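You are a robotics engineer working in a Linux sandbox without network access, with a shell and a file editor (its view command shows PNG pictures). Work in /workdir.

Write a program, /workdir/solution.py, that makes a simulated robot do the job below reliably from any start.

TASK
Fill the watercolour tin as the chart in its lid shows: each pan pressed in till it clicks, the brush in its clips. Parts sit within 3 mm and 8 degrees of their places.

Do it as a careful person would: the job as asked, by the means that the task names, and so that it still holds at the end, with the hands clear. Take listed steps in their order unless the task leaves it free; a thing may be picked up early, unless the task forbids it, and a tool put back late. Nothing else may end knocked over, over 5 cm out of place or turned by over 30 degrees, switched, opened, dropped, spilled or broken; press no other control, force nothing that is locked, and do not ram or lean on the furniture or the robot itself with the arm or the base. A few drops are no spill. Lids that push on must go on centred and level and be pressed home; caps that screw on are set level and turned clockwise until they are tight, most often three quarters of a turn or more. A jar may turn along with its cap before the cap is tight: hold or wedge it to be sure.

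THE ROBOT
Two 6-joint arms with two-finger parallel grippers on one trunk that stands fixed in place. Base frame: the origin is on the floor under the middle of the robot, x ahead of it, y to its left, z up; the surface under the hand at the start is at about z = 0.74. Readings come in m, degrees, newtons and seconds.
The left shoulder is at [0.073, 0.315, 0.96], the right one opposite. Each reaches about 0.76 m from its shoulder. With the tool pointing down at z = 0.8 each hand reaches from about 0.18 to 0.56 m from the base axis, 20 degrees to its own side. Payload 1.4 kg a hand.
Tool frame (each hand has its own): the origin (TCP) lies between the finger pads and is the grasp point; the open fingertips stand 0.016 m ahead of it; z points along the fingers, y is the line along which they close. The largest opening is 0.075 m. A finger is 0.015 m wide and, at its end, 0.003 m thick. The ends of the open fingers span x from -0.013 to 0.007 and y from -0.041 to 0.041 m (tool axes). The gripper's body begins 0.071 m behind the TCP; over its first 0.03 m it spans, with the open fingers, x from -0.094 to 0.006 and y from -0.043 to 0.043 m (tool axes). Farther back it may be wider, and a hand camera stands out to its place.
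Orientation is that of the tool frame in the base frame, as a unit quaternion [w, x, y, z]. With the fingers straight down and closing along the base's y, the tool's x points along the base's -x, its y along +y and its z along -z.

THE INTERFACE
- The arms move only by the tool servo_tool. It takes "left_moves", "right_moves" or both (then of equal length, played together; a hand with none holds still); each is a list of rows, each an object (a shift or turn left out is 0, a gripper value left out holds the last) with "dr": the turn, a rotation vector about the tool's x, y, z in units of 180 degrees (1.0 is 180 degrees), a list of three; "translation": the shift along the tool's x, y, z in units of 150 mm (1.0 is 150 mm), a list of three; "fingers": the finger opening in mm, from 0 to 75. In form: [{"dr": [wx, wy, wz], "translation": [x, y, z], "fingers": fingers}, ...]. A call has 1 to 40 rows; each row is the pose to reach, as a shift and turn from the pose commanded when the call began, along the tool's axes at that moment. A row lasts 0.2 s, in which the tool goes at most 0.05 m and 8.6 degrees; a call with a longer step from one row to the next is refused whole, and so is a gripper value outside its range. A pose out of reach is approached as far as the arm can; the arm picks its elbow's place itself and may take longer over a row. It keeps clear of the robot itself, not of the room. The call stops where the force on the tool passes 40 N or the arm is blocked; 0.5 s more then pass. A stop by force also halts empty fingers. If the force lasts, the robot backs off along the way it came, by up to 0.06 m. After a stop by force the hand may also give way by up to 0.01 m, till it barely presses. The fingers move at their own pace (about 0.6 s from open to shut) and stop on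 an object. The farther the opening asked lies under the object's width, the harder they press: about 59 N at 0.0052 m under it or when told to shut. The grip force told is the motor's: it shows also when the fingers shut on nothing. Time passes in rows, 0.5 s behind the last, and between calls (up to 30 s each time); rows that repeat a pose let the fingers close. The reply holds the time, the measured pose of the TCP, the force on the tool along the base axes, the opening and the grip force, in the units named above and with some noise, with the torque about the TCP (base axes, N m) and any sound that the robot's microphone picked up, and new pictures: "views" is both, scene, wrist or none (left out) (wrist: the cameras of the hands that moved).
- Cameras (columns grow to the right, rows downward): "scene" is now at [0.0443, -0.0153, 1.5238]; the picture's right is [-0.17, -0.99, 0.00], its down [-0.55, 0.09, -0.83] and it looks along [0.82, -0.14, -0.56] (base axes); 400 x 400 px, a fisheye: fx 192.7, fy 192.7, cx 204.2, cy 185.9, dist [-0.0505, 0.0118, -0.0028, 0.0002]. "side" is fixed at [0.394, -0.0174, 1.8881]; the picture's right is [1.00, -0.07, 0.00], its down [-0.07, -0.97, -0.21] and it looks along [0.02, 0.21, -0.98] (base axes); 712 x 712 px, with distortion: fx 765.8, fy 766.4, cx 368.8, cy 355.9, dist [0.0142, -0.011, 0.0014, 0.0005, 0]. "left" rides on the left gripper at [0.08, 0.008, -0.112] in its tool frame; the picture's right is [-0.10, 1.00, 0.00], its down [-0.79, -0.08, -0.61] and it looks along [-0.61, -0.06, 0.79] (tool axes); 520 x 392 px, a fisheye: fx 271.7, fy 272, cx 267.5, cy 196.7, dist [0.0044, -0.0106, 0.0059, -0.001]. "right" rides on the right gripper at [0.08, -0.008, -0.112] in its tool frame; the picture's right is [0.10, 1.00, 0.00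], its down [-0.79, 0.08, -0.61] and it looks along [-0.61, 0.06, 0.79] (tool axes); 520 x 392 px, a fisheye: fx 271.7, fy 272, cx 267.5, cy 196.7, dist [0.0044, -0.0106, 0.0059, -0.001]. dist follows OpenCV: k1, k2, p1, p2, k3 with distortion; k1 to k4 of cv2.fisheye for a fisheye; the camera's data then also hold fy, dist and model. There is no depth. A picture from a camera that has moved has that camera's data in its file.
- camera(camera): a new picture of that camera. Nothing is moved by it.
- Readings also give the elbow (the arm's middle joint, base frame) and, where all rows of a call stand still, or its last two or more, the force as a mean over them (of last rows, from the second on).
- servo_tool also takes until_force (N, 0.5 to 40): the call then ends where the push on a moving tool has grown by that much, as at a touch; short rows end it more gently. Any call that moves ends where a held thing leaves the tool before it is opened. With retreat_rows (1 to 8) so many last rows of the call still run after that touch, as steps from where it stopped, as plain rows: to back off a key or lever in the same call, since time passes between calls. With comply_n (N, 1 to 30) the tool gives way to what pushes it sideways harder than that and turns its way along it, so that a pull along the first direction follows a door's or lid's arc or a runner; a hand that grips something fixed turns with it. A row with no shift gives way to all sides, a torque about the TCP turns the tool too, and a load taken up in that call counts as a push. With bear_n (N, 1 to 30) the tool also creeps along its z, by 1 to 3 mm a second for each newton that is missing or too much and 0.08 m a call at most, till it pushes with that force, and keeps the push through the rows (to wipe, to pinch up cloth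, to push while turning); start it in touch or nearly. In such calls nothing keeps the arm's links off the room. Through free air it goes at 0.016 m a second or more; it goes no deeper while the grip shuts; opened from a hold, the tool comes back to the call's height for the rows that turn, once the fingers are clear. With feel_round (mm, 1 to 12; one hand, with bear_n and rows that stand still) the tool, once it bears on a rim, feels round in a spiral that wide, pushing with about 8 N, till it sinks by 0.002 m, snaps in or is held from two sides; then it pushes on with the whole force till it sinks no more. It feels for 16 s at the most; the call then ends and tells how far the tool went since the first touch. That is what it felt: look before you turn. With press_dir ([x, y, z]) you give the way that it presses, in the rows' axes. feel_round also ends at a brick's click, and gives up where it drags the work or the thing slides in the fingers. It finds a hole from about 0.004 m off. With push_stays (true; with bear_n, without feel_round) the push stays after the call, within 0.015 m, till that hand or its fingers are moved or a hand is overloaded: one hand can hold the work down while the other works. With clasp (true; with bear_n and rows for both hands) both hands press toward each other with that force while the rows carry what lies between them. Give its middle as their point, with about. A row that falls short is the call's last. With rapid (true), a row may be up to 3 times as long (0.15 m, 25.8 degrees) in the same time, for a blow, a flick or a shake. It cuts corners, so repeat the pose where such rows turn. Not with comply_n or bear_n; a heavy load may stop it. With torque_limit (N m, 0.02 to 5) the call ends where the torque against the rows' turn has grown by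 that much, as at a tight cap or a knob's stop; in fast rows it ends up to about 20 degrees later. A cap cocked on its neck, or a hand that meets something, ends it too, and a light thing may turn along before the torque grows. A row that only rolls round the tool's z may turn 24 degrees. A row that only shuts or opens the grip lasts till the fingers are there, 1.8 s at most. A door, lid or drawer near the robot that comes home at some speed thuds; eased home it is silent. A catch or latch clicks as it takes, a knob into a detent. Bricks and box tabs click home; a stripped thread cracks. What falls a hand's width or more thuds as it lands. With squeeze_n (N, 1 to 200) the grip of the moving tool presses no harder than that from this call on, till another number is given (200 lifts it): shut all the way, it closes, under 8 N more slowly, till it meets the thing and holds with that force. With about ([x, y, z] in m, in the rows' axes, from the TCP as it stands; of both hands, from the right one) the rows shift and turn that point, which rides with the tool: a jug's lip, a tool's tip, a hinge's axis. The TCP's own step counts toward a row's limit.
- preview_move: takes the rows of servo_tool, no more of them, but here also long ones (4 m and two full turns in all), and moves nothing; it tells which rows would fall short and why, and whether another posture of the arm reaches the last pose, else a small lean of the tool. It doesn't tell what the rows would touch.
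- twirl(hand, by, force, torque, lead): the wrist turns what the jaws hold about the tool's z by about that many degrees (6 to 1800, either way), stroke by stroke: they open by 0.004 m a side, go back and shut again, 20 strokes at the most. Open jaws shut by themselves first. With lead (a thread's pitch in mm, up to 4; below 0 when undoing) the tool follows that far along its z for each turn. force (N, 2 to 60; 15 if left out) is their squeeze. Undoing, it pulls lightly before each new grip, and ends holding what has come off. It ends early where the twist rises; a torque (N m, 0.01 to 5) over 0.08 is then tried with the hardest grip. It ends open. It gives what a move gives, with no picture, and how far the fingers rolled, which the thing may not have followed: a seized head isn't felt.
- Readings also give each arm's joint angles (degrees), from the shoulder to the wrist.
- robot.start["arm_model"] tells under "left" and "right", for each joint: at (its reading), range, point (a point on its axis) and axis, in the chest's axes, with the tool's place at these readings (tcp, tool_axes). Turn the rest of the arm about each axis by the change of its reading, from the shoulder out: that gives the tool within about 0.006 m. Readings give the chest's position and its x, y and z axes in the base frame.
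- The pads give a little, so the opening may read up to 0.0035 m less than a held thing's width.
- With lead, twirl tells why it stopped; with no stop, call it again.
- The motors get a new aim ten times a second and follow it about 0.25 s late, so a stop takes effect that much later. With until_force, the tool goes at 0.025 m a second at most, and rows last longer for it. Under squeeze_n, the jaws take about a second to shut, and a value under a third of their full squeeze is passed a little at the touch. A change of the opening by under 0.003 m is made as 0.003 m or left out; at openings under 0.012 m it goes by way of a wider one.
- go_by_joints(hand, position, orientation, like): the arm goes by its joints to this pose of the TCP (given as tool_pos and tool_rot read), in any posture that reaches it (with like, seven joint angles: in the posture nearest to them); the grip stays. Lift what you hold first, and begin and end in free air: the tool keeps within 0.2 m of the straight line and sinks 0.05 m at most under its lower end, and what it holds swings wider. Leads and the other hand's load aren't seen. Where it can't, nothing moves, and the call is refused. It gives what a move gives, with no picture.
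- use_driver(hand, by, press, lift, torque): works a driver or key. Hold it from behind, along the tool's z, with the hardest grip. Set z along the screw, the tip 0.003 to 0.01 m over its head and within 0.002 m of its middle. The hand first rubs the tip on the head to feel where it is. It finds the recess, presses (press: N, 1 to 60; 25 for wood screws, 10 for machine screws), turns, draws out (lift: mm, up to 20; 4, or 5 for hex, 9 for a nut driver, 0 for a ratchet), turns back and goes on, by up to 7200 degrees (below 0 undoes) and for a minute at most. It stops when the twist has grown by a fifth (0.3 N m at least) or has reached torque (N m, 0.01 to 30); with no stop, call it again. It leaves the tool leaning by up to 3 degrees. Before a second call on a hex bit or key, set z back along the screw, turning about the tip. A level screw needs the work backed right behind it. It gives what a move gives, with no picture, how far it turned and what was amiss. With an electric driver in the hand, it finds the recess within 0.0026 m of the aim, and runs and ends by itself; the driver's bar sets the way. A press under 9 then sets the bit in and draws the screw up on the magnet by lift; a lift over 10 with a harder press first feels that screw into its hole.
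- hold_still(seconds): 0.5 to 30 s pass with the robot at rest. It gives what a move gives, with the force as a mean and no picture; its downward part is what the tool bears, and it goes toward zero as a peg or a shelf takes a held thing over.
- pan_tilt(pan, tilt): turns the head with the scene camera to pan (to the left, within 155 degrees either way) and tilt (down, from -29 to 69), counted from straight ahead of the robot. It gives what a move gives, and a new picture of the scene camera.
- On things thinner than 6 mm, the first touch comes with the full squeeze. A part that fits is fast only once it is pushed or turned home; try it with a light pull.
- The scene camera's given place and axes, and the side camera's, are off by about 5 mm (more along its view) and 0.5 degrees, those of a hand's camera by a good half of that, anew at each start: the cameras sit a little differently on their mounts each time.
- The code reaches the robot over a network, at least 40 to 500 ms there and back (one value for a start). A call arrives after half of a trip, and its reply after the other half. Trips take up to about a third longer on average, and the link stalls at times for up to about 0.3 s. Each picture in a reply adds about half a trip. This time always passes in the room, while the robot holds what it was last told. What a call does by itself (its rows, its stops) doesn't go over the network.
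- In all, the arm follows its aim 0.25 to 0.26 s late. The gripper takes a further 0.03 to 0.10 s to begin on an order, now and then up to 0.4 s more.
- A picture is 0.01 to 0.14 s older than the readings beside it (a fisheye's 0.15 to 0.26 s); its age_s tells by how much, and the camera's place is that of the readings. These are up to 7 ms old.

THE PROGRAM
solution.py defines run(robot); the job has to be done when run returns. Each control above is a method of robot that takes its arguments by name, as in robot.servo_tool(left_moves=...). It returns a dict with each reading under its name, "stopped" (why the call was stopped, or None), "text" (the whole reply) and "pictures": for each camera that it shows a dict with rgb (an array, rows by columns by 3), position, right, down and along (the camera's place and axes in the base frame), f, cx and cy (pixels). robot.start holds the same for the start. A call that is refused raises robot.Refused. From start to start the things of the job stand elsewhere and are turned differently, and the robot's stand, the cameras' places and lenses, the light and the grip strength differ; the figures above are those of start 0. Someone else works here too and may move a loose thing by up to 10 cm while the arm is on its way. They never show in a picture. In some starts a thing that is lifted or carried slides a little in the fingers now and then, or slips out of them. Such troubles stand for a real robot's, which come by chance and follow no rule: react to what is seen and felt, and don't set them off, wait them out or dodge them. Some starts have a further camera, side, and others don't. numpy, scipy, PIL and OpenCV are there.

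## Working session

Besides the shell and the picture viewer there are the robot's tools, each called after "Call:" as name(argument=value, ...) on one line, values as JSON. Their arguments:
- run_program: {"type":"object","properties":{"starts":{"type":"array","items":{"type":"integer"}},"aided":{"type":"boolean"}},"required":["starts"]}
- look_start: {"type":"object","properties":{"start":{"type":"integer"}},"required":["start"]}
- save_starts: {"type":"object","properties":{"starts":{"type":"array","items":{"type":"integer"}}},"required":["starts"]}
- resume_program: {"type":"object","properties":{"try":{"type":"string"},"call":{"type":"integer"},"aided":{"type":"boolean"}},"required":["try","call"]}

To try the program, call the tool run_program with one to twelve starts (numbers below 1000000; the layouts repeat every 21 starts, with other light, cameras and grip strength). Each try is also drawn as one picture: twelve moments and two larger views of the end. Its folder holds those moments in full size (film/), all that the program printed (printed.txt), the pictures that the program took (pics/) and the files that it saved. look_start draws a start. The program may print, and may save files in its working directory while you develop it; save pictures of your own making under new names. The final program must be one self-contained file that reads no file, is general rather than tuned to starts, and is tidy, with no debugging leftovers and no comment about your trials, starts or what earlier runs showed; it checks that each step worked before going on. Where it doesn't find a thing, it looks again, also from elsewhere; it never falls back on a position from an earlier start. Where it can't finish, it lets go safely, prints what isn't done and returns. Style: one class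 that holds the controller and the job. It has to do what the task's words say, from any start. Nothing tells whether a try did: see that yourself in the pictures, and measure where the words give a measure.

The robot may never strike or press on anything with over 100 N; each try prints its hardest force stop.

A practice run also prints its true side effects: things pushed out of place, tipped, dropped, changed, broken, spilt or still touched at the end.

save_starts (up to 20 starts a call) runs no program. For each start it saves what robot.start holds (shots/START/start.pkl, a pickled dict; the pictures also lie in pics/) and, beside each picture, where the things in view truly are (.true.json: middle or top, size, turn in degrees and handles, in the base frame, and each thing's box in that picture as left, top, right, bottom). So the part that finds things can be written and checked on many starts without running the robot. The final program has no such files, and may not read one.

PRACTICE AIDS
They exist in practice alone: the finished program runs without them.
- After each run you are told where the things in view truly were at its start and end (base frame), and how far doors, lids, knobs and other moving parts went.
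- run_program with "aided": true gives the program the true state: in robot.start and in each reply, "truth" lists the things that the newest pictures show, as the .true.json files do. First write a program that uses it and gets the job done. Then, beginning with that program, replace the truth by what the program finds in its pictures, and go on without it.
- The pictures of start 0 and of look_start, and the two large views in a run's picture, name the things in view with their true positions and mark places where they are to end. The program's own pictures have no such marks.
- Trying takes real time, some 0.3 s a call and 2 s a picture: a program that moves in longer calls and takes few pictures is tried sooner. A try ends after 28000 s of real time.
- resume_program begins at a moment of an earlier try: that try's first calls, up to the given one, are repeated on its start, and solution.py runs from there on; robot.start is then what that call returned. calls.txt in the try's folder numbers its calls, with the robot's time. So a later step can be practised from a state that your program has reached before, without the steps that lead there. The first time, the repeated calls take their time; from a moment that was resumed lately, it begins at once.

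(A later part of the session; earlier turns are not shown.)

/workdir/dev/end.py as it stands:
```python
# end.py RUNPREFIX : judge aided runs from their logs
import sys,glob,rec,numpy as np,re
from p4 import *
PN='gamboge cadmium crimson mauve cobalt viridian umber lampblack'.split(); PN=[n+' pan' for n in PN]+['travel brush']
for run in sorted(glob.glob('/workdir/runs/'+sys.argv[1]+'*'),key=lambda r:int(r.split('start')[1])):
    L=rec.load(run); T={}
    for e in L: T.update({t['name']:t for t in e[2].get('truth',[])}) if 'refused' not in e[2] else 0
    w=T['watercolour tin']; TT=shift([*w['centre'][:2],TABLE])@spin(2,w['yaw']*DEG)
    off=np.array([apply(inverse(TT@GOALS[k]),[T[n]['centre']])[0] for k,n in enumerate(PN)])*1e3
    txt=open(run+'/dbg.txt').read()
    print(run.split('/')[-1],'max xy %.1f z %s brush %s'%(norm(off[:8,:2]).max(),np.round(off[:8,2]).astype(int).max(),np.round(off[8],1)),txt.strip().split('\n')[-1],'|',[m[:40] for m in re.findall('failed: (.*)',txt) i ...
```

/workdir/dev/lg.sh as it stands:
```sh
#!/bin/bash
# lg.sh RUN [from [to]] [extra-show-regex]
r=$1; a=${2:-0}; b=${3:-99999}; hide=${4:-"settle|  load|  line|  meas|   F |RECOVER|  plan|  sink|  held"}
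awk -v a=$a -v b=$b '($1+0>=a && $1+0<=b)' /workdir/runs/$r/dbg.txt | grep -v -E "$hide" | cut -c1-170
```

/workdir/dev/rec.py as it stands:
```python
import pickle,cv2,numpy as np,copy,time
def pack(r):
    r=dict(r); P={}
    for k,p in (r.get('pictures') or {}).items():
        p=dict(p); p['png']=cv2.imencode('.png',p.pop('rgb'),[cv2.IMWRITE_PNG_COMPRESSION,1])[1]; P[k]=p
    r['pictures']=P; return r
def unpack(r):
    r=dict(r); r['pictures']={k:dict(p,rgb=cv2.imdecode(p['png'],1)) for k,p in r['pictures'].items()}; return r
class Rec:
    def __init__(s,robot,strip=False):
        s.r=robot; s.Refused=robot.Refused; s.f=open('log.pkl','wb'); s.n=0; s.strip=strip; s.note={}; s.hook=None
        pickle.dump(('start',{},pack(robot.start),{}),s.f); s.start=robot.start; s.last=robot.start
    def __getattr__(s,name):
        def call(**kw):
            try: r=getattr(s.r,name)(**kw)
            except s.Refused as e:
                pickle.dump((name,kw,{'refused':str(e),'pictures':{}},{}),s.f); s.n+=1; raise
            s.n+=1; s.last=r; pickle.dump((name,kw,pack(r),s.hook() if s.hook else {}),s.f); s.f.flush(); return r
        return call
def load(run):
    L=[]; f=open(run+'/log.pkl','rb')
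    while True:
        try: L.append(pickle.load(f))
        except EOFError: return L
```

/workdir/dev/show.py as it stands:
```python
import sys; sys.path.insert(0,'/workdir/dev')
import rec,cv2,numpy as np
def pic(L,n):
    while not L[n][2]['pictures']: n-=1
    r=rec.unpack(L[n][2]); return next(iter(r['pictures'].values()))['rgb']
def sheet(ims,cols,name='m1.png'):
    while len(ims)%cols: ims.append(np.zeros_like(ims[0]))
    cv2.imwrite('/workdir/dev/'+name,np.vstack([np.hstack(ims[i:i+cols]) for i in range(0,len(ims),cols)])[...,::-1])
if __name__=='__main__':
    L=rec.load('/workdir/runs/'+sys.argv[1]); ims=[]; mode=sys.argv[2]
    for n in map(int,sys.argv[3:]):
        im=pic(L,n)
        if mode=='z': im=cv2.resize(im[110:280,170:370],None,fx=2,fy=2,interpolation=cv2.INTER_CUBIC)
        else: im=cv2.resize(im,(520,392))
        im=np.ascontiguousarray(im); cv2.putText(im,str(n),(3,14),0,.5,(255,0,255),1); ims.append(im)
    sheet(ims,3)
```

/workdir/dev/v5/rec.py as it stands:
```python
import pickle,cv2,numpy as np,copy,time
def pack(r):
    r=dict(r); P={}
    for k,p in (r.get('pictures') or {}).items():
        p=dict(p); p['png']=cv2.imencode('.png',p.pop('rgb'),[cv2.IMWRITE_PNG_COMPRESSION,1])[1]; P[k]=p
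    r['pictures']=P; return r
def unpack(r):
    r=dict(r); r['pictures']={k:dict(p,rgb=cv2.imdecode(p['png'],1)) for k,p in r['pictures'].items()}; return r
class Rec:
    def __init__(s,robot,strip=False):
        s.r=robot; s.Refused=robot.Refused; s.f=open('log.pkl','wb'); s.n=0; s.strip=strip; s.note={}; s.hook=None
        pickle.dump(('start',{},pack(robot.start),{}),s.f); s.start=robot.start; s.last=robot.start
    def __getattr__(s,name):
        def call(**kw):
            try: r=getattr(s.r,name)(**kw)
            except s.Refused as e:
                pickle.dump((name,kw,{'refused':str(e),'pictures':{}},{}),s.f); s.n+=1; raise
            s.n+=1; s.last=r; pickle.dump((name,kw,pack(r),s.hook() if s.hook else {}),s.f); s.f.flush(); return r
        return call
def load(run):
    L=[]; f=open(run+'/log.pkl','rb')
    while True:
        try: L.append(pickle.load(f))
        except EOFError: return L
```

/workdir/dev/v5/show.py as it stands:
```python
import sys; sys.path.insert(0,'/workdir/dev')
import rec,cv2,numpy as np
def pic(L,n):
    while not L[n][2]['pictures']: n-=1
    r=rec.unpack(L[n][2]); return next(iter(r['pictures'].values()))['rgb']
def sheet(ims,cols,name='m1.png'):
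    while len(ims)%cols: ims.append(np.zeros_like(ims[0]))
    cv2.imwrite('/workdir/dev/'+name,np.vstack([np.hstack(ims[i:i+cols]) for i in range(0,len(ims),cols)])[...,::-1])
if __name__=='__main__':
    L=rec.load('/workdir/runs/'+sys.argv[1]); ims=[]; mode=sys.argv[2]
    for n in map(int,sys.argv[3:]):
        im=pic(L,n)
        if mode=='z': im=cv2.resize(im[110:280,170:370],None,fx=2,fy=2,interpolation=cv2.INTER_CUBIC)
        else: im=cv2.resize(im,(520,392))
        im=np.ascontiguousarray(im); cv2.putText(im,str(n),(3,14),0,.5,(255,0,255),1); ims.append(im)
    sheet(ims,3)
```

Call:
run_program(starts=[49,47,55,57,58,62,64,65,66,67,70,76], aided=true)

```text
start 49: the program ran to its end; ended at 1060 s after 417 calls; force stops 0; side effects: none; picture: runs/034_start49/film.png
truly, at the start (base frame, m): watercolour tin middle [0.52, 0.076, 0.746], turned 11.0 degrees; travel brush middle [0.476, -0.17, 0.762], turned -90.0 degrees; gamboge pan middle [0.448, 0.31, 0.746], turned -173.0 degrees; cadmium pan middle [0.522, -0.23, 0.754], turned 43.0 degrees; crimson pan middle [0.52, 0.335, 0.746], turned 89.0 degrees; mauve pan middle [0.622, -0.222, 0.751], turned -122.0 degrees; cobalt pan middle [0.558, 0.256, 0.754], turned -159.0 degrees; viridian pan middle [0.611, 0.255, 0.754], turned 132.0 degrees; umber pan middle [0.544, -0.096, 0.754], turned 47.0 degrees; lampblack pan middle [0.522, 0.202, 0.754], turned -108.0 degrees; watercolour tin lid middle [0.507, 0.146, 0.795], turned to 112.0 degrees (shut 0.0, open 112.0); pan board middle [0.538, 0.25, 0.744], turned -90.0 degrees; turquoise pan middle [0.575, 0.2, 0.754], turned -90.0 degrees; brush board middle [0.538, -0.17, 0.751], turned -90.0 degrees; rose pan middle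 [0.568, -0.151, 0.754], turned -90.0 degrees
truly, at the end (base frame, m): watercolour tin middle [0.52, 0.078, 0.746], turned 10.0 degrees; travel brush middle [0.527, 0.049, 0.752], turned 11.0 degrees; gamboge pan middle [0.443, 0.072, 0.751], turned -169.0 degrees; cadmium pan middle [0.465, 0.076, 0.751], turned 10.0 degrees; crimson pan middle [0.486, 0.08, 0.751], turned 10.0 degrees; mauve pan middle [0.508, 0.084, 0.751], turned 11.0 degrees; cobalt pan middle [0.53, 0.088, 0.751], turned -169.0 degrees; viridian pan middle [0.551, 0.092, 0.751], turned -169.0 degrees; umber pan middle [0.573, 0.096, 0.751], turned 10.0 degrees; lampblack pan middle [0.595, 0.1, 0.751], turned -170.0 degrees; pan board middle [0.538, 0.25, 0.744], turned -90.0 degrees
truly, parts that move: watercolour tin lid turns from 0 (shut) to 112 (open) degrees: 112 at the start, 112 to 112 on the way, 112 at the end
seated [0, 1, 2, 3, 4, 5, 6, 7, 8] tries [1 1 1 2 2 1 2 3 1]

start 47: the program ran to its end; ended at 1714 s after 625 calls; force stops 0; side effects: none; picture: runs/034_start47/film.png
truly, at the start (base frame, m): watercolour tin middle [0.44, 0.035, 0.746], turned 176.0 degrees; travel brush middle [0.426, -0.17, 0.762], turned -90.0 degrees; gamboge pan middle [0.443, 0.281, 0.754], turned 19.0 degrees; cadmium pan middle [0.574, -0.105, 0.75], turned 157.0 degrees; crimson pan middle [0.495, 0.345, 0.749], turned -54.0 degrees; mauve pan middle [0.579, -0.23, 0.749], turned -5.0 degrees; cobalt pan middle [0.424, 0.197, 0.754], turned 78.0 degrees; viridian pan middle [0.569, 0.301, 0.753], turned 85.0 degrees; umber pan middle [0.473, -0.227, 0.754], turned -42.0 degrees; lampblack pan middle [0.406, 0.33, 0.751], turned 127.0 degrees; brush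 board middle [0.488, -0.17, 0.751], turned -90.0 degrees; rose pan middle [0.518, -0.151, 0.754], turned -90.0 degrees; watercolour tin lid middle [0.435, -0.036, 0.795], turned to 112.0 degrees (shut 0.0, open 112.0); pan board middle [0.489, 0.257, 0.744], turned -91.0 degrees
truly, at the end (base frame, m): watercolour tin middle [0.44, 0.034, 0.746], turned 176.0 degrees; travel brush middle [0.443, 0.063, 0.753], turned 177.0 degrees; gamboge pan middle [0.517, 0.021, 0.751], turned -3.0 degrees; cadmium pan middle [0.495, 0.022, 0.751], turned 176.0 degrees; crimson pan middle [0.473, 0.023, 0.751], turned 177.0 degrees; mauve pan middle [0.451, 0.025, 0.751], turned 176.0 degrees; cobalt pan middle [0.429, 0.026, 0.751], turned 176.0 degrees; viridian pan middle [0.407, 0.028, 0.751], turned -4.0 degrees; umber pan middle [0.385, 0.029, 0.751], turned -4.0 degrees; lampblack pan middle [0.363, 0.031, 0.751], turned 176.0 degrees; pan board middle [0.489, 0.257, 0.744], turned -91.0 degrees; turquoise pan middle [0.525, 0.206, 0.754], turned -91.0 degrees
truly, parts that move: watercolour tin lid turns from 0 (shut) to 112 (open) degrees: 112 at the start, 111.8 to 112 on the way, 112 at the end; paper table etching paper drawer slides from 0 (shut) to 381 (open) mm: 0 at the start, 0 to 0 on the way, 0 at the end
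seated [0, 1, 2, 3, 4, 5, 6, 7, 8] tries [1 4 2 7 1 2 1 2 1]

start 55: the program ran to its end; ended at 1391 s after 477 calls; force stops 0; side effects: none; picture: runs/034_start55/film.png
truly, at the start (base frame, m): watercolour tin middle [0.498, -0.006, 0.746], turned 43.0 degrees; travel brush middle [0.426, -0.22, 0.762], turned -90.0 degrees; gamboge pan middle [0.394, 0.139, 0.749], turned 160.0 degrees; cadmium pan middle [0.465, -0.288, 0.754], turned 172.0 degrees; crimson pan middle [0.45, 0.25, 0.754], turned 149.0 degrees; mauve pan middle [0.473, -0.149, 0.754], turned 54.0 degrees; cobalt pan middle [0.464, 0.201, 0.754], turned 57.0 degrees; viridian pan middle [0.577, 0.241, 0.749], turned 10.0 degrees; umber pan middle [0.508, -0.313, 0.749], turned -83.0 degrees; lampblack pan middle [0.402, 0.26, 0.751], turned -70.0 degrees; watercolour tin lid middle [0.45, 0.046, 0.795], turned to 112.0 degrees (shut 0.0, open 112.0); brush board middle [0.488, -0.22, 0.751], turned -90.0 degrees; rose pan middle [0.518, -0.201, 0.754], turned -90.0 degrees; turquoise pan middle [0.525, 0.15, 0.754], turned -90.0 degrees; pan board middle [0.488, 0.2, 0.744], turned -90.0 degrees
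truly, at the end (base frame, m): watercolour tin middle [0.497, -0.005, 0.746], turned 43.0 degrees; travel brush middle [0.517, -0.028, 0.752], turned 42.0 degrees; gamboge pan middle [0.435, -0.051, 0.751], turned -137.0 degrees; cadmium pan middle [0.451, -0.036, 0.751], turned -138.0 degrees; crimson pan middle [0.467, -0.021, 0.751], turned 43.0 degrees; mauve pan middle [0.483, -0.006, 0.751], turned 43.0 degrees; cobalt pan middle [0.5, 0.008, 0.751], turned -138.0 degrees; viridian pan middle [0.516, 0.023, 0.751], turned -138.0 degrees; umber pan middle [0.532, 0.038, 0.751], turned 42.0 degrees; lampblack pan middle [0.548, 0.053, 0.751], turned 43.0 degrees; brush board middle [0.488, -0.22, 0.751], turned -90.0 degrees; pan board middle [0.488, 0.2, 0.744], turned -90.0 degrees; rose pan middle [0.518, -0.201, 0.754], turned -90.0 degrees
truly, parts that move: watercolour tin lid turns from 0 (shut) to 112 (open) degrees: 112 at the start, 111.9 to 112 on the way, 112 at the end; paper table etching paper drawer slides from 0 (shut) to 381 (open) mm: 0 at the start, 0 to 0 on the way, 0 at the end
seated [0, 1, 2, 3, 4, 5, 6, 7, 8] tries [2 1 1 1 1 5 4 4 1]

start 57: the program ran to its end; ended at 1597 s after 528 calls; force stops 0; side effects: none; picture: runs/034_start57/film.png
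truly, at the start (base frame, m): watercolour tin middle [0.51, 0.04, 0.746], turned -178.0 degrees; travel brush middle [0.426, -0.115, 0.762], turned -87.0 degrees; gamboge pan middle [0.562, 0.347, 0.754], turned -149.0 degrees; cadmium pan middle [0.579, -0.109, 0.749], turned 10.0 degrees; crimson pan middle [0.488, 0.303, 0.754], turned -105.0 degrees; mauve pan middle [0.467, -0.104, 0.754], turned -129.0 degrees; cobalt pan middle [0.405, 0.232, 0.746], turned -75.0 degrees; viridian pan middle [0.507, 0.356, 0.754], turned 79.0 degrees; umber pan middle [0.55, -0.157, 0.754], turned -37.0 degrees; lampblack pan middle [0.463, 0.35, 0.754], turned -90.0 degrees; brush board middle [0.488, -0.111, 0.751], turned -87.0 degrees; pan board middle [0.5, 0.3, 0.744], turned -90.0 degrees; rose pan middle [0.517, -0.09, 0.754], turned -87.0 degrees
truly, at the end (base frame, m): watercolour tin middle [0.508, 0.04, 0.746], turned -177.0 degrees; travel brush middle [0.505, 0.071, 0.753], turned -178.0 degrees; gamboge pan middle [0.585, 0.036, 0.751], turned -178.0 degrees; cadmium pan middle [0.563, 0.035, 0.751], turned 3.0 degrees; crimson pan middle [0.541, 0.034, 0.751], turned -177.0 degrees; mauve pan middle [0.519, 0.033, 0.751], turned 3.0 degrees; cobalt pan middle [0.497, 0.032, 0.751], turned 2.0 degrees; viridian pan middle [0.475, 0.031, 0.751], turned 3.0 degrees; umber pan middle [0.453, 0.03, 0.751], turned 3.0 degrees; lampblack pan middle [0.431, 0.029, 0.751], turned -178.0 degrees; pan board middle [0.5, 0.3, 0.744], turned -90.0 degrees; turquoise pan middle [0.537, 0.25, 0.754], turned -90.0 degrees
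truly, parts that move: watercolour tin lid turns from 0 (shut) to 112 (open) degrees: 112 at the start, 109.2 to 112 on the way, 109.3 at the end; paper table etching paper drawer slides from 0 (shut) to 381 (open) mm: 0 at the start, 0 to 0 on the way, 0 at the end
seated [0, 1, 2, 3, 4, 5, 6, 7, 8] tries [2 4 2 2 1 1 1 1 2]

start 58: the program ran to its end; ended at 1603 s after 585 calls; force stops 0; side effects: none; picture: runs/034_start58/film.png
truly, at the start (base frame, m): watercolour tin middle [0.512, 0.134, 0.746], turned 16.0 degrees; travel brush middle [0.426, -0.12, 0.762], turned -90.0 degrees; gamboge pan middle [0.43, 0.356, 0.754], turned 170.0 degrees; cadmium pan middle [0.57, -0.034, 0.75], turned -80.0 degrees; crimson pan middle [0.583, 0.373, 0.749], turned -3.0 degrees; mauve pan middle [0.504, -0.042, 0.753], turned -48.0 degrees; cobalt pan middle [0.449, 0.264, 0.754], turned 52.0 degrees; viridian pan middle [0.525, 0.35, 0.754], turned -90.0 degrees; umber pan middle [0.568, -0.148, 0.752], turned -81.0 degrees; lampblack pan middle [0.474, 0.373, 0.754], turned -67.0 degrees; brush board middle [0.488, -0.12, 0.751], turned -90.0 degrees; rose pan middle [0.518, -0.101, 0.754], turned -90.0 degrees; pan board middle [0.488, 0.3, 0.744], turned -90.0 degrees
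truly, at the end (base frame, m): watercolour tin middle [0.508, 0.137, 0.746], turned 16.0 degrees; travel brush middle [0.515, 0.108, 0.752], turned 16.0 degrees; gamboge pan middle [0.432, 0.124, 0.751], turned -164.0 degrees; cadmium pan middle [0.453, 0.13, 0.751], turned 17.0 degrees; crimson pan middle [0.474, 0.135, 0.751], turned 16.0 degrees; mauve pan middle [0.496, 0.141, 0.751], turned -164.0 degrees; cobalt pan middle [0.517, 0.147, 0.751], turned 16.0 degrees; viridian pan middle [0.538, 0.153, 0.751], turned 16.0 degrees; umber pan middle [0.559, 0.159, 0.751], turned 15.0 degrees; lampblack pan middle [0.58, 0.165, 0.751], turned 16.0 degrees; pan board middle [0.488, 0.3, 0.744], turned -90.0 degrees; watercolour tin lid middle [0.489, 0.205, 0.795], turned to 112.0 degrees (shut 0.0, open 112.0); turquoise pan middle [0.525, 0.25, 0.754], turned -90.0 degrees
truly, parts that move: watercolour tin lid turns from 0 (shut) to 112 (open) degrees: 112 at the start, 112 to 112 on the way, 112 at the end; paper table etching paper drawer slides from 0 (shut) to 381 (open) mm: 0 at the start, 0 to 0 on the way, 0 at the end
seated [0, 1, 2, 3, 4, 5, 6, 7, 8] tries [4 2 1 2 4 2 2 1 3]

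start 62: the program ran to its end; ended at 1335 s after 521 calls; force stops 0; side effects: none; picture: runs/034_start62/film.png
truly, at the start (base frame, m): watercolour tin middle [0.49, -0.064, 0.746], turned -124.0 degrees; travel brush middle [0.477, -0.269, 0.762], turned -90.0 degrees; gamboge pan middle [0.616, 0.168, 0.753], turned -61.0 degrees; cadmium pan middle [0.624, -0.289, 0.75], turned -17.0 degrees; crimson pan middle [0.552, 0.173, 0.754], turned 140.0 degrees; mauve pan middle [0.544, -0.291, 0.754], turned 130.0 degrees; cobalt pan middle [0.526, 0.091, 0.754], turned -64.0 degrees; viridian pan middle [0.604, 0.221, 0.754], turned -13.0 degrees; umber pan middle [0.522, -0.343, 0.754], turned -174.0 degrees; lampblack pan middle [0.465, 0.089, 0.754], turned 89.0 degrees; brush board middle [0.539, -0.269, 0.751], turned -89.0 degrees; rose pan middle [0.569, -0.249, 0.754], turned -89.0 degrees
truly, at the end (base frame, m): watercolour tin middle [0.491, -0.064, 0.746], turned -124.0 degrees; travel brush middle [0.466, -0.048, 0.753], turned -124.0 degrees; gamboge pan middle [0.541, -0.004, 0.751], turned -124.0 degrees; cadmium pan middle [0.528, -0.022, 0.751], turned 56.0 degrees; crimson pan middle [0.516, -0.041, 0.751], turned -124.0 degrees; mauve pan middle [0.504, -0.059, 0.751], turned -124.0 degrees; cobalt pan middle [0.492, -0.077, 0.751], turned 56.0 degrees; viridian pan middle [0.48, -0.096, 0.751], turned 56.0 degrees; umber pan middle [0.468, -0.114, 0.751], turned -123.0 degrees; lampblack pan middle [0.456, -0.132, 0.751], turned 57.0 degrees; brush board middle [0.539, -0.269, 0.751], turned -89.0 degrees
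truly, parts that move: watercolour tin lid turns from 0 (shut) to 112 (open) degrees: 112 at the start, 112 to 112 on the way, 112 at the end; paper table etching paper drawer slides from 0 (shut) to 381 (open) mm: 0 at the start, 0 to 0 on the way, 0 at the end
seated [0, 1, 2, 3, 4, 5, 6, 7, 8] tries [2 2 2 1 2 2 2 1 3]

start 64: the program ran to its end; ended at 1313 s after 526 calls; force stops 0; side effects: none; picture: runs/034_start64/film.png
truly, at the start (base frame, m): watercolour tin middle [0.519, -0.097, 0.746], turned 23.0 degrees; travel brush middle [0.476, -0.27, 0.762], turned -90.0 degrees; gamboge pan middle [0.503, 0.223, 0.754], turned 170.0 degrees; cadmium pan middle [0.524, -0.328, 0.754], turned 145.0 degrees; crimson pan middle [0.485, 0.064, 0.751], turned -137.0 degrees; mauve pan middle [0.582, -0.302, 0.754], turned -59.0 degrees; cobalt pan middle [0.482, 0.13, 0.754], turned -88.0 degrees; viridian pan middle [0.575, 0.218, 0.754], turned 1.0 degrees; umber pan middle [0.533, -0.208, 0.754], turned -104.0 degrees; lampblack pan middle [0.456, 0.234, 0.75], turned -133.0 degrees; brush board middle [0.538, -0.27, 0.751], turned -90.0 degrees; rose pan middle [0.568, -0.251, 0.754], turned -90.0 degrees
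truly, at the end (base frame, m): watercolour tin middle [0.518, -0.096, 0.746], turned 23.0 degrees; travel brush middle [0.531, -0.124, 0.752], turned 23.0 degrees; gamboge pan middle [0.444, -0.119, 0.751], turned -157.0 degrees; cadmium pan middle [0.464, -0.11, 0.751], turned -157.0 degrees; crimson pan middle [0.484, -0.102, 0.751], turned 23.0 degrees; mauve pan middle [0.505, -0.093, 0.751], turned 23.0 degrees; cobalt pan middle [0.525, -0.085, 0.751], turned 23.0 degrees; viridian pan middle [0.545, -0.076, 0.751], turned 23.0 degrees; umber pan middle [0.565, -0.067, 0.751], turned -157.0 degrees; lampblack pan middle [0.586, -0.059, 0.751], turned -157.0 degrees; brush board middle [0.538, -0.27, 0.751], turned -90.0 degrees; rose pan middle [0.568, -0.251, 0.754], turned -90.0 degrees
truly, parts that move: watercolour tin lid turns from 0 (shut) to 112 (open) degrees: 112 at the start, 112 to 112 on the way, 112 at the end
seated [0, 1, 2, 3, 4, 5, 6, 7, 8] tries [2 1 2 2 2 2 1 2 1]

start 65: the program ran to its end; ended at 1446 s after 495 calls; force stops 0; side effects: none; picture: runs/034_start65/film.png
truly, at the start (base frame, m): watercolour tin middle [0.456, 0.006, 0.746], turned 164.0 degrees; travel brush middle [0.426, -0.17, 0.762], turned -90.0 degrees; gamboge pan middle [0.51, 0.221, 0.754], turned 79.0 degrees; cadmium pan middle [0.483, -0.102, 0.754], turned 81.0 degrees; crimson pan middle [0.387, 0.171, 0.75], turned 96.0 degrees; mauve pan middle [0.455, -0.249, 0.753], turned -9.0 degrees; cobalt pan middle [0.559, 0.314, 0.752], turned 24.0 degrees; viridian pan middle [0.42, 0.313, 0.754], turned 167.0 degrees; umber pan middle [0.518, -0.189, 0.754], turned -90.0 degrees; lampblack pan middle [0.468, 0.297,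 0.754], turned -90.0 degrees; brush board middle [0.488, -0.17, 0.751], turned -90.0 degrees; rose pan middle [0.518, -0.151, 0.754], turned -90.0 degrees; pan board middle [0.481, 0.241, 0.744], turned -95.0 degrees; watercolour tin lid middle [0.437, -0.062, 0.795], turned to 112.0 degrees (shut 0.0, open 112.0)
truly, at the end (base frame, m): watercolour tin middle [0.453, 0.003, 0.746], turned 164.0 degrees; travel brush middle [0.461, 0.032, 0.752], turned 164.0 degrees; gamboge pan middle [0.525, -0.026, 0.751], turned 164.0 degrees; cadmium pan middle [0.504, -0.02, 0.751], turned 164.0 degrees; crimson pan middle [0.482, -0.014, 0.751], turned -16.0 degrees; mauve pan middle [0.461, -0.008, 0.751], turned 164.0 degrees; cobalt pan middle [0.44, -0.002, 0.751], turned 164.0 degrees; viridian pan middle [0.419, 0.004, 0.751], turned 164.0 degrees; umber pan middle [0.398, 0.01, 0.751], turned -16.0 degrees; lampblack pan middle [0.377, 0.016, 0.751], turned -16.0 degrees; pan board middle [0.481, 0.241, 0.744], turned -95.0 degrees; turquoise pan middle [0.513, 0.188, 0.754], turned -95.0 degrees; brush board middle [0.488, -0.17, 0.751], turned -90.0 degrees
truly, parts that move: watercolour tin lid turns from 0 (shut) to 112 (open) degrees: 112 at the start, 107.7 to 112 on the way, 111.5 at the end; paper table etching paper drawer slides from 0 (shut) to 381 (open) mm: 0 at the start, 0 to 0 on the way, 0 at the end
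seated [0, 1, 2, 3, 4, 5, 6, 7, 8] tries [3 2 3 2 2 1 1 1 1]

start 66: the program ran to its end; ended at 1766 s after 648 calls; force stops 0; side effects: none; picture: runs/034_start66/film.png
truly, at the start (base frame, m): watercolour tin middle [0.513, 0.095, 0.746], turned 101.0 degrees; travel brush middle [0.426, -0.12, 0.762], turned -90.0 degrees; gamboge pan middle [0.468, 0.303, 0.754], turned 145.0 degrees; cadmium pan middle [0.533, -0.047, 0.754], turned 87.0 degrees; crimson pan middle [0.516, 0.333, 0.754], turned 127.0 degrees; mauve pan middle [0.474, -0.151, 0.754], turned 79.0 degrees; cobalt pan middle [0.419, 0.235, 0.754], turned -14.0 degrees; viridian pan middle [0.494, 0.386, 0.751], turned 162.0 degrees; umber pan middle [0.574, -0.123, 0.749], turned -177.0 degrees; lampblack pan middle [0.564, 0.361, 0.752], turned -39.0 degrees; pan board middle [0.486, 0.301, 0.744], turned -86.0 degrees; turquoise pan middle [0.526, 0.254, 0.754], turned -86.0 degrees; watercolour tin lid middle [0.444, 0.082, 0.795], turned to 112.0 degrees (shut 0.0, open 112.0); brush board middle [0.488, -0.12, 0.751], turned -90.0 degrees; rose pan middle [0.518, -0.101, 0.754], turned -90.0 degrees
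truly, at the end (base frame, m): watercolour tin middle [0.51, 0.094, 0.746], turned 101.0 degrees; travel brush middle [0.539, 0.098, 0.752], turned 101.0 degrees; gamboge pan middle [0.516, 0.016, 0.751], turned 101.0 degrees; cadmium pan middle [0.512, 0.038, 0.751], turned 101.0 degrees; crimson pan middle [0.508, 0.06, 0.751], turned 101.0 degrees; mauve pan middle [0.504, 0.081, 0.751], turned 101.0 degrees; cobalt pan middle [0.5, 0.103, 0.751], turned -79.0 degrees; viridian pan middle [0.496, 0.125, 0.751], turned 101.0 degrees; umber pan middle [0.492, 0.146, 0.751], turned -80.0 degrees; lampblack pan middle [0.488, 0.168, 0.751], turned 100.0 degrees; pan board middle [0.486, 0.301, 0.744], turned -86.0 degrees; turquoise pan middle [0.526, 0.253, 0.754], turned -86.0 degrees
truly, parts that move: watercolour tin lid turns from 0 (shut) to 112 (open) degrees: 112 at the start, 111.5 to 112 on the way, 112 at the end; paper table etching paper drawer slides from 0 (shut) to 381 (open) mm: 0 at the start, 0 to 0 on the way, 0 at the end
seated [0, 1, 2, 3, 4, 5, 6, 7, 8] tries [1 2 1 2 1 2 2 3 2]

start 67: the program ran to its end; ended at 1243 s after 473 calls; force stops 0; side effects: none; picture: runs/034_start67/film.png
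truly, at the start (base frame, m): watercolour tin middle [0.521, -0.017, 0.746], turned 82.0 degrees; travel brush middle [0.426, -0.22, 0.762], turned -90.0 degrees; gamboge pan middle [0.477, 0.189, 0.754], turned 119.0 degrees; cadmium pan middle [0.471, -0.207, 0.754], turned -22.0 degrees; crimson pan middle [0.525, 0.2, 0.754], turned -90.0 degrees; mauve pan middle [0.57, -0.231, 0.751], turned -146.0 degrees; cobalt pan middle [0.459, 0.122, 0.753], turned 178.0 degrees; viridian pan middle [0.561, 0.267, 0.754], turned 126.0 degrees; umber pan middle [0.497, -0.26, 0.754], turned -23.0 degrees; lampblack pan middle [0.427, 0.236, 0.754], turned -76.0 degrees; pan board middle [0.488, 0.2, 0.744], turned -90.0 degrees; watercolour tin lid middle [0.451, -0.008, 0.795], turned to 112.0 degrees (shut 0.0, open 112.0); turquoise pan middle [0.525, 0.15, 0.754], turned -90.0 degrees; brush board middle [0.488, -0.22, 0.751], turned -90.0 degrees; rose pan middle [0.518, -0.201, 0.754], turned -90.0 degrees; etching paper middle [0.77, 0.14, 0.85], its own corners [[0.695, 0.045, 0.85], [0.845, 0.045, 0.85], [0.845, 0.235, 0.85], [0.695, 0.235, 0.85]], 100% lying open
truly, at the end (base frame, m): watercolour tin middle [0.517, -0.017, 0.746], turned 82.0 degrees; travel brush middle [0.546, -0.02, 0.752], turned 83.0 degrees; gamboge pan middle [0.498, -0.092, 0.751], turned 83.0 degrees; cadmium pan middle [0.501, -0.07, 0.751], turned 82.0 degrees; crimson pan middle [0.504, -0.049, 0.751], turned -97.0 degrees; mauve pan middle [0.507, -0.027, 0.751], turned -98.0 degrees; cobalt pan middle [0.51, -0.005, 0.751], turned 82.0 degrees; viridian pan middle [0.513, 0.017, 0.751], turned 83.0 degrees; umber pan middle [0.516, 0.039, 0.751], turned 82.0 degrees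; lampblack pan middle [0.519, 0.06, 0.751], turned 82.0 degrees; brush board middle [0.488, -0.22, 0.751], turned -90.0 degrees; pan board middle [0.488, 0.2, 0.744], turned -90.0 degrees; rose pan middle [0.518, -0.201, 0.754], turned -90.0 degrees
truly, parts that move: watercolour tin lid turns from 0 (shut) to 112 (open) degrees: 112 at the start, 112 to 112 on the way, 112 at the end
seated [0, 1, 2, 3, 4, 5, 6, 7, 8] tries [2 1 1 2 2 1 1 1 2]

start 70: the program ran to its end; ended at 1500 s after 584 calls; force stops 0; side effects: none; picture: runs/034_start70/film.png
truly, at the start (base frame, m): watercolour tin middle [0.52, 0.076, 0.746], turned 11.0 degrees; travel brush middle [0.476, -0.17, 0.762], turned -90.0 degrees; gamboge pan middle [0.448, 0.31, 0.746], turned -173.0 degrees; cadmium pan middle [0.522, -0.23, 0.754], turned 43.0 degrees; crimson pan middle [0.52, 0.335, 0.746], turned 89.0 degrees; mauve pan middle [0.622, -0.222, 0.751], turned -122.0 degrees; cobalt pan middle [0.558, 0.256, 0.754], turned -159.0 degrees; viridian pan middle [0.611, 0.255, 0.754], turned 132.0 degrees; umber pan middle [0.544, -0.096, 0.754], turned 47.0 degrees; lampblack pan middle [0.522, 0.202, 0.754], turned -108.0 degrees; watercolour tin lid middle [0.507, 0.146, 0.795], turned to 112.0 degrees (shut 0.0, open 112.0); pan board middle [0.538, 0.25, 0.744], turned -90.0 degrees; brush board middle [0.538, -0.17, 0.751], turned -90.0 degrees; turquoise pan middle [0.575, 0.2, 0.754], turned -90.0 degrees; rose pan middle [0.568, -0.151, 0.754], turned -90.0 degrees
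truly, at the end (base frame, m): watercolour tin middle [0.521, 0.079, 0.746], turned 11.0 degrees; travel brush middle [0.528, 0.05, 0.752], turned 12.0 degrees; gamboge pan middle [0.444, 0.072, 0.751], turned -168.0 degrees; cadmium pan middle [0.466, 0.076, 0.751], turned 11.0 degrees; crimson pan middle [0.487, 0.08, 0.751], turned 12.0 degrees; mauve pan middle [0.509, 0.085, 0.751], turned 12.0 degrees; cobalt pan middle [0.531, 0.089, 0.751], turned -168.0 degrees; viridian pan middle [0.552, 0.093, 0.751], turned -168.0 degrees; umber pan middle [0.574, 0.098, 0.751], turned 12.0 degrees; lampblack pan middle [0.595, 0.102, 0.751], turned -168.0 degrees; pan board middle [0.538, 0.25, 0.744], turned -90.0 degrees
truly, parts that move: watercolour tin lid turns from 0 (shut) to 112 (open) degrees: 112 at the start, 112 to 112 on the way, 112 at the end
seated [0, 1, 2, 3, 4, 5, 6, 7, 8] tries [1 1 1 2 2 4 2 2 3]

start 76: the program ran to its end; ended at 1402 s after 541 calls; force stops 0; side effects: none; picture: runs/034_start76/film.png
truly, at the start (base frame, m): watercolour tin middle [0.498, -0.006, 0.746], turned 43.0 degrees; travel brush middle [0.426, -0.22, 0.762], turned -90.0 degrees; gamboge pan middle [0.394, 0.139, 0.749], turned 160.0 degrees; cadmium pan middle [0.465, -0.288, 0.754], turned 172.0 degrees; crimson pan middle [0.45, 0.25, 0.754], turned 149.0 degrees; mauve pan middle [0.473, -0.149, 0.754], turned 54.0 degrees; cobalt pan middle [0.464, 0.201, 0.754], turned 57.0 degrees; viridian pan middle [0.577, 0.241, 0.749], turned 10.0 degrees; umber pan middle [0.508, -0.313, 0.749], turned -83.0 degrees; lampblack pan middle [0.402, 0.26, 0.751], turned -70.0 degrees; watercolour tin lid middle [0.45, 0.046, 0.795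], turned to 112.0 degrees (shut 0.0, open 112.0); pan board middle [0.488, 0.2, 0.744], turned -90.0 degrees; turquoise pan middle [0.525, 0.15, 0.754], turned -90.0 degrees; brush board middle [0.488, -0.22, 0.751], turned -90.0 degrees; rose pan middle [0.518, -0.201, 0.754], turned -90.0 degrees
truly, at the end (base frame, m): watercolour tin middle [0.494, -0.002, 0.746], turned 44.0 degrees; travel brush middle [0.515, -0.023, 0.752], turned 44.0 degrees; gamboge pan middle [0.433, -0.05, 0.751], turned -135.0 degrees; cadmium pan middle [0.449, -0.034, 0.751], turned -136.0 degrees; crimson pan middle [0.465, -0.019, 0.751], turned 45.0 degrees; mauve pan middle [0.481, -0.004, 0.751], turned 44.0 degrees; cobalt pan middle [0.497, 0.012, 0.751], turned -136.0 degrees; viridian pan middle [0.512, 0.027, 0.751], turned -136.0 degrees; umber pan middle [0.528, 0.042, 0.751], turned 44.0 degrees; lampblack pan middle [0.544, 0.057, 0.751], turned -136.0 degrees; brush board middle [0.489, -0.22, 0.751], turned -90.0 degrees; pan board middle [0.488, 0.2, 0.744], turned -90.0 degrees; rose pan middle [0.519, -0.201, 0.754], turned -90.0 degrees
truly, parts that move: watercolour tin lid turns from 0 (shut) to 112 (open) degrees: 112 at the start, 111.7 to 112 on the way, 112 at the end; paper table etching paper drawer slides from 0 (shut) to 381 (open) mm: 0 at the start, 0 to 0 on the way, 0 at the end
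seated [0, 1, 2, 3, 4, 5, 6, 7, 8] tries [2 1 1 1 1 5 7 2 1]
```

```bash
cd /workdir/dev; python end.py 034; grep -c "not where" /workdir/runs/034_*/dbg.txt | sed 's/.*runs.//' | tr '\n' ' '; grep -h -E "heard" /workdir/runs/03[24]_*/dbg.txt | sed 's/^ *[0-9]* *//' | sort | uniq -c; sed -n 318,345p /workdir/runs/033_start49/calls.txt | tr '\n' ';'; ls /workdir/runs/033_start49/pics | grep -E "^3[0-4].*png" | tr '\n' ' '
```

```text
034_start47 max xy 1.2 z 0 brush [-1.   0.9  1. ] 625 t=1714 cpu 117 | ['the thing lies otherwise than it seemed', 'the arm fell short of its pose', 'the arm fell short of its pose']
034_start49 max xy 1.0 z 0 brush [1.9 0.2 0. ] 417 t=1060 cpu 77 | []
034_start55 max xy 1.0 z 0 brush [-1.1 -0.5  0. ] 477 t=1391 cpu 100 | ['stopped in row 6 (left hand): the held t', 'the fingers do not hold the thing']
034_start57 max xy 1.6 z 0 brush [ 1.4 -1.1  1. ] 528 t=1597 cpu 115 | ['the place has gone out of reach', 'the tin has moved', 'the arm fell short of its pose']
034_start58 max xy 1.5 z 0 brush [-1.3  0.2  0. ] 585 t=1602 cpu 119 | []
034_start62 max xy 1.4 z 0 brush [0.7 0.3 1. ] 521 t=1335 cpu 106 | ['stopped in row 7 (right hand): the held ', 'the fingers do not hold the thing']
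034_start64 max xy 1.1 z 0 brush [ 1.  -0.9  0. ] 526 t=1313 cpu 82 | []
034_start65 max xy 0.6 z 0 brush [ 0.3 -0.1  0. ] 495 t=1446 cpu 90 | []
034_start66 max xy 1.0 z 0 brush [-1.6  0.8  0. ] 648 t=1766 cpu 106 | ['the thing lies otherwise than it seemed']
034_start67 max xy 0.5 z 0 brush [1.1 0.9 0. ] 473 t=1243 cpu 86 | []
034_start70 max xy 1.0 z 0 brush [1.3 0.2 0. ] 584 t=1500 cpu 104 | []
034_start76 max xy 1.0 z 0 brush [0.5 0.3 0. ] 541 t=1402 cpu 109 | []
034_start47/dbg.txt:2 034_start49/dbg.txt:1 034_start55/dbg.txt:5 034_start57/dbg.txt:1 034_start58/dbg.txt:1 034_start62/dbg.txt:0 034_start64/dbg.txt:1 034_start65/dbg.txt:1 034_start66/dbg.txt:0 034_start67/dbg.txt:0 034_start70/dbg.txt:1 034_start76/dbg.txt:4       4 heard pop
    180 heard snap
      1 heard thud
318 795.5 s servo_tool;319 796.4 s servo_tool;320 803.8 s servo_tool;321 804.7 s servo_tool;322 812.3 s servo_tool;323 813.2 s servo_tool;324 820.4 s servo_tool;325 821.2 s go_by_joints;326 824.9 s servo_tool;327 825.8 s servo_tool;328 830.7 s servo_tool;329 831.5 s go_by_joints;330 835.3 s servo_tool;331 836.1 s servo_tool;332 840.4 s servo_tool;333 841.3 s servo_tool;334 845.8 s servo_tool;335 846.7 s servo_tool;336 852.8 s servo_tool;337 853.7 s go_by_joints;338 857.4 s servo_tool;339 858.3 s servo_tool;340 863.7 s servo_tool;341 864.6 s go_by_joints;342 868.3 s servo_tool;343 869.2 s servo_tool;344 873.7 s servo_tool;345 874.5 s servo_tool;301_right.png 305_right.png 307_right.png 311_right.png 317_right.png 324_right.png 327_right.png 331_left.png 333_left.png 340_left.png 343_left.png 346_left.png 349_left.png 
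```

```bash
cd /workdir; grep -B6 -A4 "heard thud" runs/03[24]_*/dbg.txt | grep -v settle | cut -c1-170 | sed 's/runs.//; s/dbg.txt//'; echo; for s in 47 57; do grep -B7 -A1 -E "fell short|out of reach|tin has moved" runs/034_start$s/dbg.txt | grep -v -E "settle" | cut -c1-150; echo ==; done; sed -n 268,284p /workdir/runs/033_start49/calls.txt | tr '\n' ';'; ls /workdir/runs/033_start49/pics | grep -E "^2[5-9].*png" | tr '\n' ' '
```

```text
032_start20/-574   line 4 n0 [-0.2 -0.3] z 3.0 [-0.4  0.4 -0. ]
032_start20/-579   sink n5 [1.  0.5 3.1] 
032_start20/-580   held [ 2.6 -0.  17.8] gap 0.0056 False
032_start20/-580   plan right stop 8.0 pitch 10 w 9 up 1.00 [  8.  27.  35. -64. -10. -66.]
032_start20/-583   load [ 2.6 -0.  17.8] turn [0. 0. 0.] true [ 1.1  0.3 17.8] tilt 10/26
032_start20/-583   plan right stop 8.0 pitch 10 w 9 up 1.00 [  8.  27.  35. -64. -10. -66.]
032_start20/:584    heard thud
032_start20/-584 A step failed: stopped in row 8 (right hand): the held thing left the tool; the commanded pose is now the measured one
032_start20/-584 RECOVER
032_start20/-586 A step failed: the fingers do not hold the thing
032_start20/-586 RECOVER

315    F [0.1, 0.0, 15.5] press 0.7672 true [ 0.4 -0.8  1. ] yaw 1 tilt 1
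316    heard snap
316    F [1.6, -2.3, 21.3] press 0.7651 true [ 0.4 -0.8  0. ] yaw 1 tilt 1
317    F [-4.4, 2.7, 2.0] press 0.7701 true [ 0.4 -0.8  0. ] yaw 1 tilt 1
318   DONE crimson pan true [ 0.4 -0.8  0. ] yaw 1 tilt 0
318 HANDLE mauve pan t=884 err [-1.3  0.4  0.2] tilt 90/90
321   plan left stop 11.6 pitch 34 w 30 up 0.82 [-17.  22.  48. -83. -33. -68.]
322 A step failed: the arm fell short of its pose
322 RECOVER
--
480    F [-1.1, -2.1, 12.3] press 0.768 true [-0.5  0.3  1. ] yaw 0 tilt 1
481    heard snap
481    F [-3.7, -3.2, 18.6] press 0.7664 true [-0.5  0.3  0. ] yaw 0 tilt 1
482    F [-1.1, -0.5, 0.9] press 0.7685 true [-0.5  0.3  0. ] yaw 0 tilt 1
483   DONE umber pan true [-0.5  0.3  0. ] yaw 0 tilt 0
483 HANDLE mauve pan t=1321 err [-0.9 -0.3  0.5] tilt 91/90
486   plan left stop 12.0 pitch 34 w 30 up 0.82 [-17.  22.  47. -83. -33. -68.]
489 A step failed: the arm fell short of its pose
489 RECOVER
==
 60   plan left final 7.2 pitch 25 w 30 up 1.00 [-29.  74. -56. -44.  13.  28.]
 62   load [ 7.8 -0.1 18.2] turn [ 0.  -0.6 -0. ] true [12.9  1.6 15.5] tilt 0/2
 64   line 16 n2 [-0.9  0.9] z 18.6 [-0.2  0.5 -0.1]
 65   load [ 7.8 -0.1 18.2] turn [ 0.  -0.6 -0. ] true [17.5  4.5 15.4] tilt 1/1
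 65   tin moved [ 5.4 -3.6  0. ]
 65 A step failed: the place has gone out of reach
 65 RECOVER
--
 83   line 8 n8 [ 1.9 -0.7] z -3.1 [ 0.6 -0.6  0.2]
 84   load [ 7.5 -0.  18.4] turn [-0.  -0.2  0. ] true [19.6  4.4 12.5] tilt 1/2
 84   tin moved [ 5.  -1.9  0. ]
 84 A step failed: the tin has moved
 84 RECOVER
--
129   sink n1 [ 5.6 -3.8  1. ] true [ 0.2 -0.8  1. ] yaw 0 tilt 1
130    F [-4.7, 3.3, 10.5] press 0.7765 true [ 0.2 -0.8  1. ] yaw 0 tilt 1
131    heard snap
131    F [1.4, -0.7, 17.2] press 0.7727 true [ 0.2 -0.8  0. ] yaw -1 tilt 1
132    F [-3.2, 1.6, 2.6] press 0.7833 true [ 0.2 -0.8  0. ] yaw -1 tilt 0
133   DONE gamboge pan true [ 0.2 -0.8  0. ] yaw 0 tilt 0
133 HANDLE crimson pan t=411 err [ 3.6  3.2 -0.1] tilt 0/0
134 A step failed: the arm fell short of its pose
134 RECOVER
==
268 665.2 s servo_tool;269 666.1 s servo_tool;270 670.3 s servo_tool;271 674.6 s servo_tool;272 678.1 s servo_tool;273 679.2 s servo_tool;274 681.1 s servo_tool;275 683.8 s servo_tool;276 684.7 s servo_tool;277 688.5 s servo_tool;278 689.4 s servo_tool;279 695.2 s servo_tool;280 696.1 s go_by_joints;281 700.8 s servo_tool;282 701.7 s servo_tool;283 707.0 s servo_tool;284 707.9 s servo_tool;251_left.png 257_left.png 268_right.png 271_right.png 273_right.png 279_right.png 281_right.png 284_right.png 288_right.png 299_right.png 
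```

```bash
cd /workdir; dev/lg.sh 034_start57 48 134 "XXX" | cut -c1-140 | head -75; cd dev; python show.py 034_start57 f 62 65 84
```

```text
 48 edge 0.642 tin [ 511.3   41.2 -178.1] chart [0 1 2 3 4 5 6 7] 22.813249414489086 cpu 24
 48 left [ 0.3  1.1 -0.2  4.5 -1.1  1.   0.3 -0.7  0.  18.4  2.6  0.3]
 48 right [-0.2  0.5 -0.2 -1.8  0.  -1.9 -0.3 -0.5 -0.  -9.  -0.9  1.3]
 48 pur4:32(466,-105) bro2:10(549,-157) yel3:0(578,-110) pin3:19(519,-84) yel3:24(565,350) gre3:24(512,360) tur4:32(540,252) red3:24(491,305
 48 HANDLE gamboge pan t=139 err [ 3.1  2.7 -0.4] tilt 0/0
 50   plan left final 8.0 pitch 25 w 30 up 1.00 [-30.  71. -49. -48.  13.  28.]
 52   meas True err [ 2.1  2.5 -0.3] tilt 0/0 misfit 0.066
 53     settle [ 0.    3.76  0.   -3.83 -0.32  0.09] [-0.09  0.    0.23  0.2  -0.04 -0.05]
 53   line 8 n1 [-1.8 -0.9] z 7.4 [ 0.2 -0.3 -0.2]
 54   meas True err [ 3.1  2.3 -0.2] tilt 0/0 misfit 0.138
 55     settle [ 0.    0.5   0.   -1.28 -0.08 -1.22] [ 0.   -0.2  -0.02 -0.18  0.09  0.01]
 55   line 4 n1 [0.7 0.3] z 6.4 [0.2 0.8 0. ]
 56   sink n1 [1.6 0.9 1.7] 
 57   held [ 7.2 -0.  18.6] gap 0.0289 True
 57   plan left final 5.7 pitch 25 w 30 up 1.00 [-30.  71. -50. -48.  13.  28.]
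 60   load [ 7.8 -0.1 18.2] turn [ 0.  -0.5 -0. ] true [12.7  0.4 16.6] tilt 12/14
 60   plan left final 7.2 pitch 25 w 30 up 1.00 [-29.  74. -56. -44.  13.  28.]
 62   load [ 7.8 -0.1 18.2] turn [ 0.  -0.6 -0. ] true [12.9  1.6 15.5] tilt 0/2
 63     settle [ 0.    4.77 -6.53  1.3   0.33  0.16] [-0.11  1.5  -1.13 -0.52  0.26 -0.13]
 64     settle [ 0.   -0.94  0.    1.21  0.08  0.11] [ 0.02 -0.58  0.72 -0.18  0.02 -0.1 ]
 64   line 16 n2 [-0.9  0.9] z 18.6 [-0.2  0.5 -0.1]
 65   load [ 7.8 -0.1 18.2] turn [ 0.  -0.6 -0. ] true [17.5  4.5 15.4] tilt 1/1
 65   tin moved [ 5.4 -3.6  0. ]
 65 A step failed: the place has gone out of reach
 65 RECOVER
 67   plan left stop 14.1 pitch 25 w 30 up 1.00 [-50.  30.  28. -83. -15. -39.]
 70   load [ 7.8 -0.1 19. ] turn [-0. -0. -0.] true [ 9.2  0.3 18. ] tilt 25/25
 70   tin moved [-10.1   4.8   0. ]
 70   plan left final 5.6 pitch 25 w 30 up 1.00 [-30.  71. -50. -48.  13.  28.]
 72   load [ 7.8 -0.1 18.2] turn [ 0.  -0.6 -0. ] true [11.3 -0.2 15.7] tilt 0/1
 73     settle [ 0.    6.14 -8.96  2.65 -1.09 -0.09] [ 0.02  1.39 -0.73 -0.63  0.27  0.13]
 74     settle [ 0.   -1.04  0.    1.12 -0.33 -0.13] [-0.05  0.05  0.43 -0.25 -0.23  0.12]
 74   line 16 n2 [-0.7 -1.1] z 13.9 [ 1.  -0.4 -0. ]
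 75   load [ 7.8 -0.  18.2] turn [ 0.  -0.6 -0. ] true [15.8  2.5 15.9] tilt 1/2
 75   tin moved [ 5.2 -2.6  0. ]
 76     settle [ 0.    3.53 -6.63  2.66  0.25 -0.06] [-0.01  0.84  0.04  1.43 -0.36  0.17]
 77     settle [ 0.   -0.86  0.   -1.45  0.39 -0.17] [ 0.01 -1.54  0.72 -0.93 -0.06  0.06]
 78     settle [ 0.    1.19  0.    0.49  0.03 -0.05] [-0.02  0.48  0.4  -0.45 -0.03  0.06]
 79     settle [ 0.   -0.68  0.    0.2   0.1  -0.06] [ 0.06 -0.19  0.18 -0.42 -0.09  0.06]
 80     settle [ 0.    0.1   0.    0.31 -0.1  -0.05] [-0.01  0.23  0.64 -0.51  0.1   0.05]
 81     settle [ 0.   -0.54  0.    0.11 -0.07 -0.05] [ 0.06 -1.   -2.17  0.37  0.05  0.05]
 82     settle [ 0.    2.05  0.    0.98 -0.25 -0.05] [-0.11 -0.96  1.85 -0.9  -0.05  0.16]
 83     settle [ 0.    0.08  0.   -0.24  0.41 -0.17] [ 0.01  1.64 -0.75 -0.01  0.12  0.18]
 83   line 8 n8 [ 1.9 -0.7] z -3.1 [ 0.6 -0.6  0.2]
 84   load [ 7.5 -0.  18.4] turn [-0.  -0.2  0. ] true [19.6  4.4 12.5] tilt 1/2
 84   tin moved [ 5.  -1.9  0. ]
 84 A step failed: the tin has moved
 84 RECOVER
 86   plan left stop 14.3 pitch 5 w 30 up 0.94 [-42.  33.  22. -63.  -3. -49.]
 88   load [ 7.5 -0.1 18.8] turn [-0. -0.  0.] true [ 8.4 -1.8 18.6] tilt 25/27
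 88   tin moved [-10.9   5.7   0. ]
 88   plan left stop 12.6 pitch 5 w 30 up 0.94 [-35.  28.  31. -66.  -4. -56.]
 90     settle [ 0.    3.31  0.   -6.08 -0.22 -0.3 ] [ 0.02  0.02 -0.03  0.55  0.08  0.06]
 90   line 8 n1 [-1.9  1.7] z 8.6 [-0.7  1.2  0.3]
 92   sink n2 [-5.2  3.5 -1.1] true [ 241.  -127.3   -1. ] yaw 88 tilt 22
 96   review err [-0.4 -0.1 -0.5] tilt 0/0 False
 96   left gamboge pan true [ 240.9 -129.3   -5. ] yaw 82 tilt 0
 96 HANDLE gamboge pan t=293 err [-0.4 -0.1 -0.5] tilt 0/0
 98   plan left final 7.2 pitch 25 w 30 up 1.00 [-30.  71. -50. -48.  13.  28.]
100   meas True err [ 0.5  0.1 -0.1] tilt 0/0 misfit 0.034
101     settle [ 0.    5.5   0.   -8.14 -0.05  1.63] [0.04 0.23 0.13 0.22 0.02 0.05]
101   line 8 n1 [-1.4  0.9] z 7.1 [-0.7  0.8  0.1]
102   meas True err [ 0.5 -0.4 -0.1] tilt 0/0 misfit 0.080
103     settle [-0.48  0.57  0.   -1.25  0.55  0.38] [-0.06  0.04 -0.08  0.16  0.14 -0.32]
103   line 4 n1 [0.2 0.2] z 4.4 [-1.4  0.3 -0.3]
104   sink n1 [ 0.8 -0.9  0.8] 
105   held [ 6.  -0.  18.3] gap 0.0289 True
105   plan left final 5.7 pitch 25 w 30 up 1.00 [-30.  71. -50. -47.  13.  28.]
108   load [ 6.  -0.  17.8] turn [ 0.  -0.5 -0. ] true [ 8.7  2.  17.3] tilt 12/13
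108   plan left final 6.8 pitch 25 w 30 up 1.00 [-30.  74. -56. -44.  13.  28.]
110   load [ 6.1 -0.  17.5] turn [ 0.  -0.5 -0. ] true [ 8.6  2.2 15.7] tilt 1/2
111     settle [ 0.    2.12  0.   -2.88  0.74 -0.06] [-0.09  1.46 -1.03  0.03 -0.1   0.09]
112     settle [ 0.   -0.95  0.    0.68  0.36 -0.1 ] [-0.03 -0.36  1.07 -0.99 -0.07  0.1 ]
112   line 16 n2 [ 0.6 -1.1] z 15.2 [0.2 1.4 0. ]
113   load [ 6.1 -0.1 17.6] turn [ 0.  -0.5 -0. ] true [10.2  2.8 17.4] tilt 2/2
```

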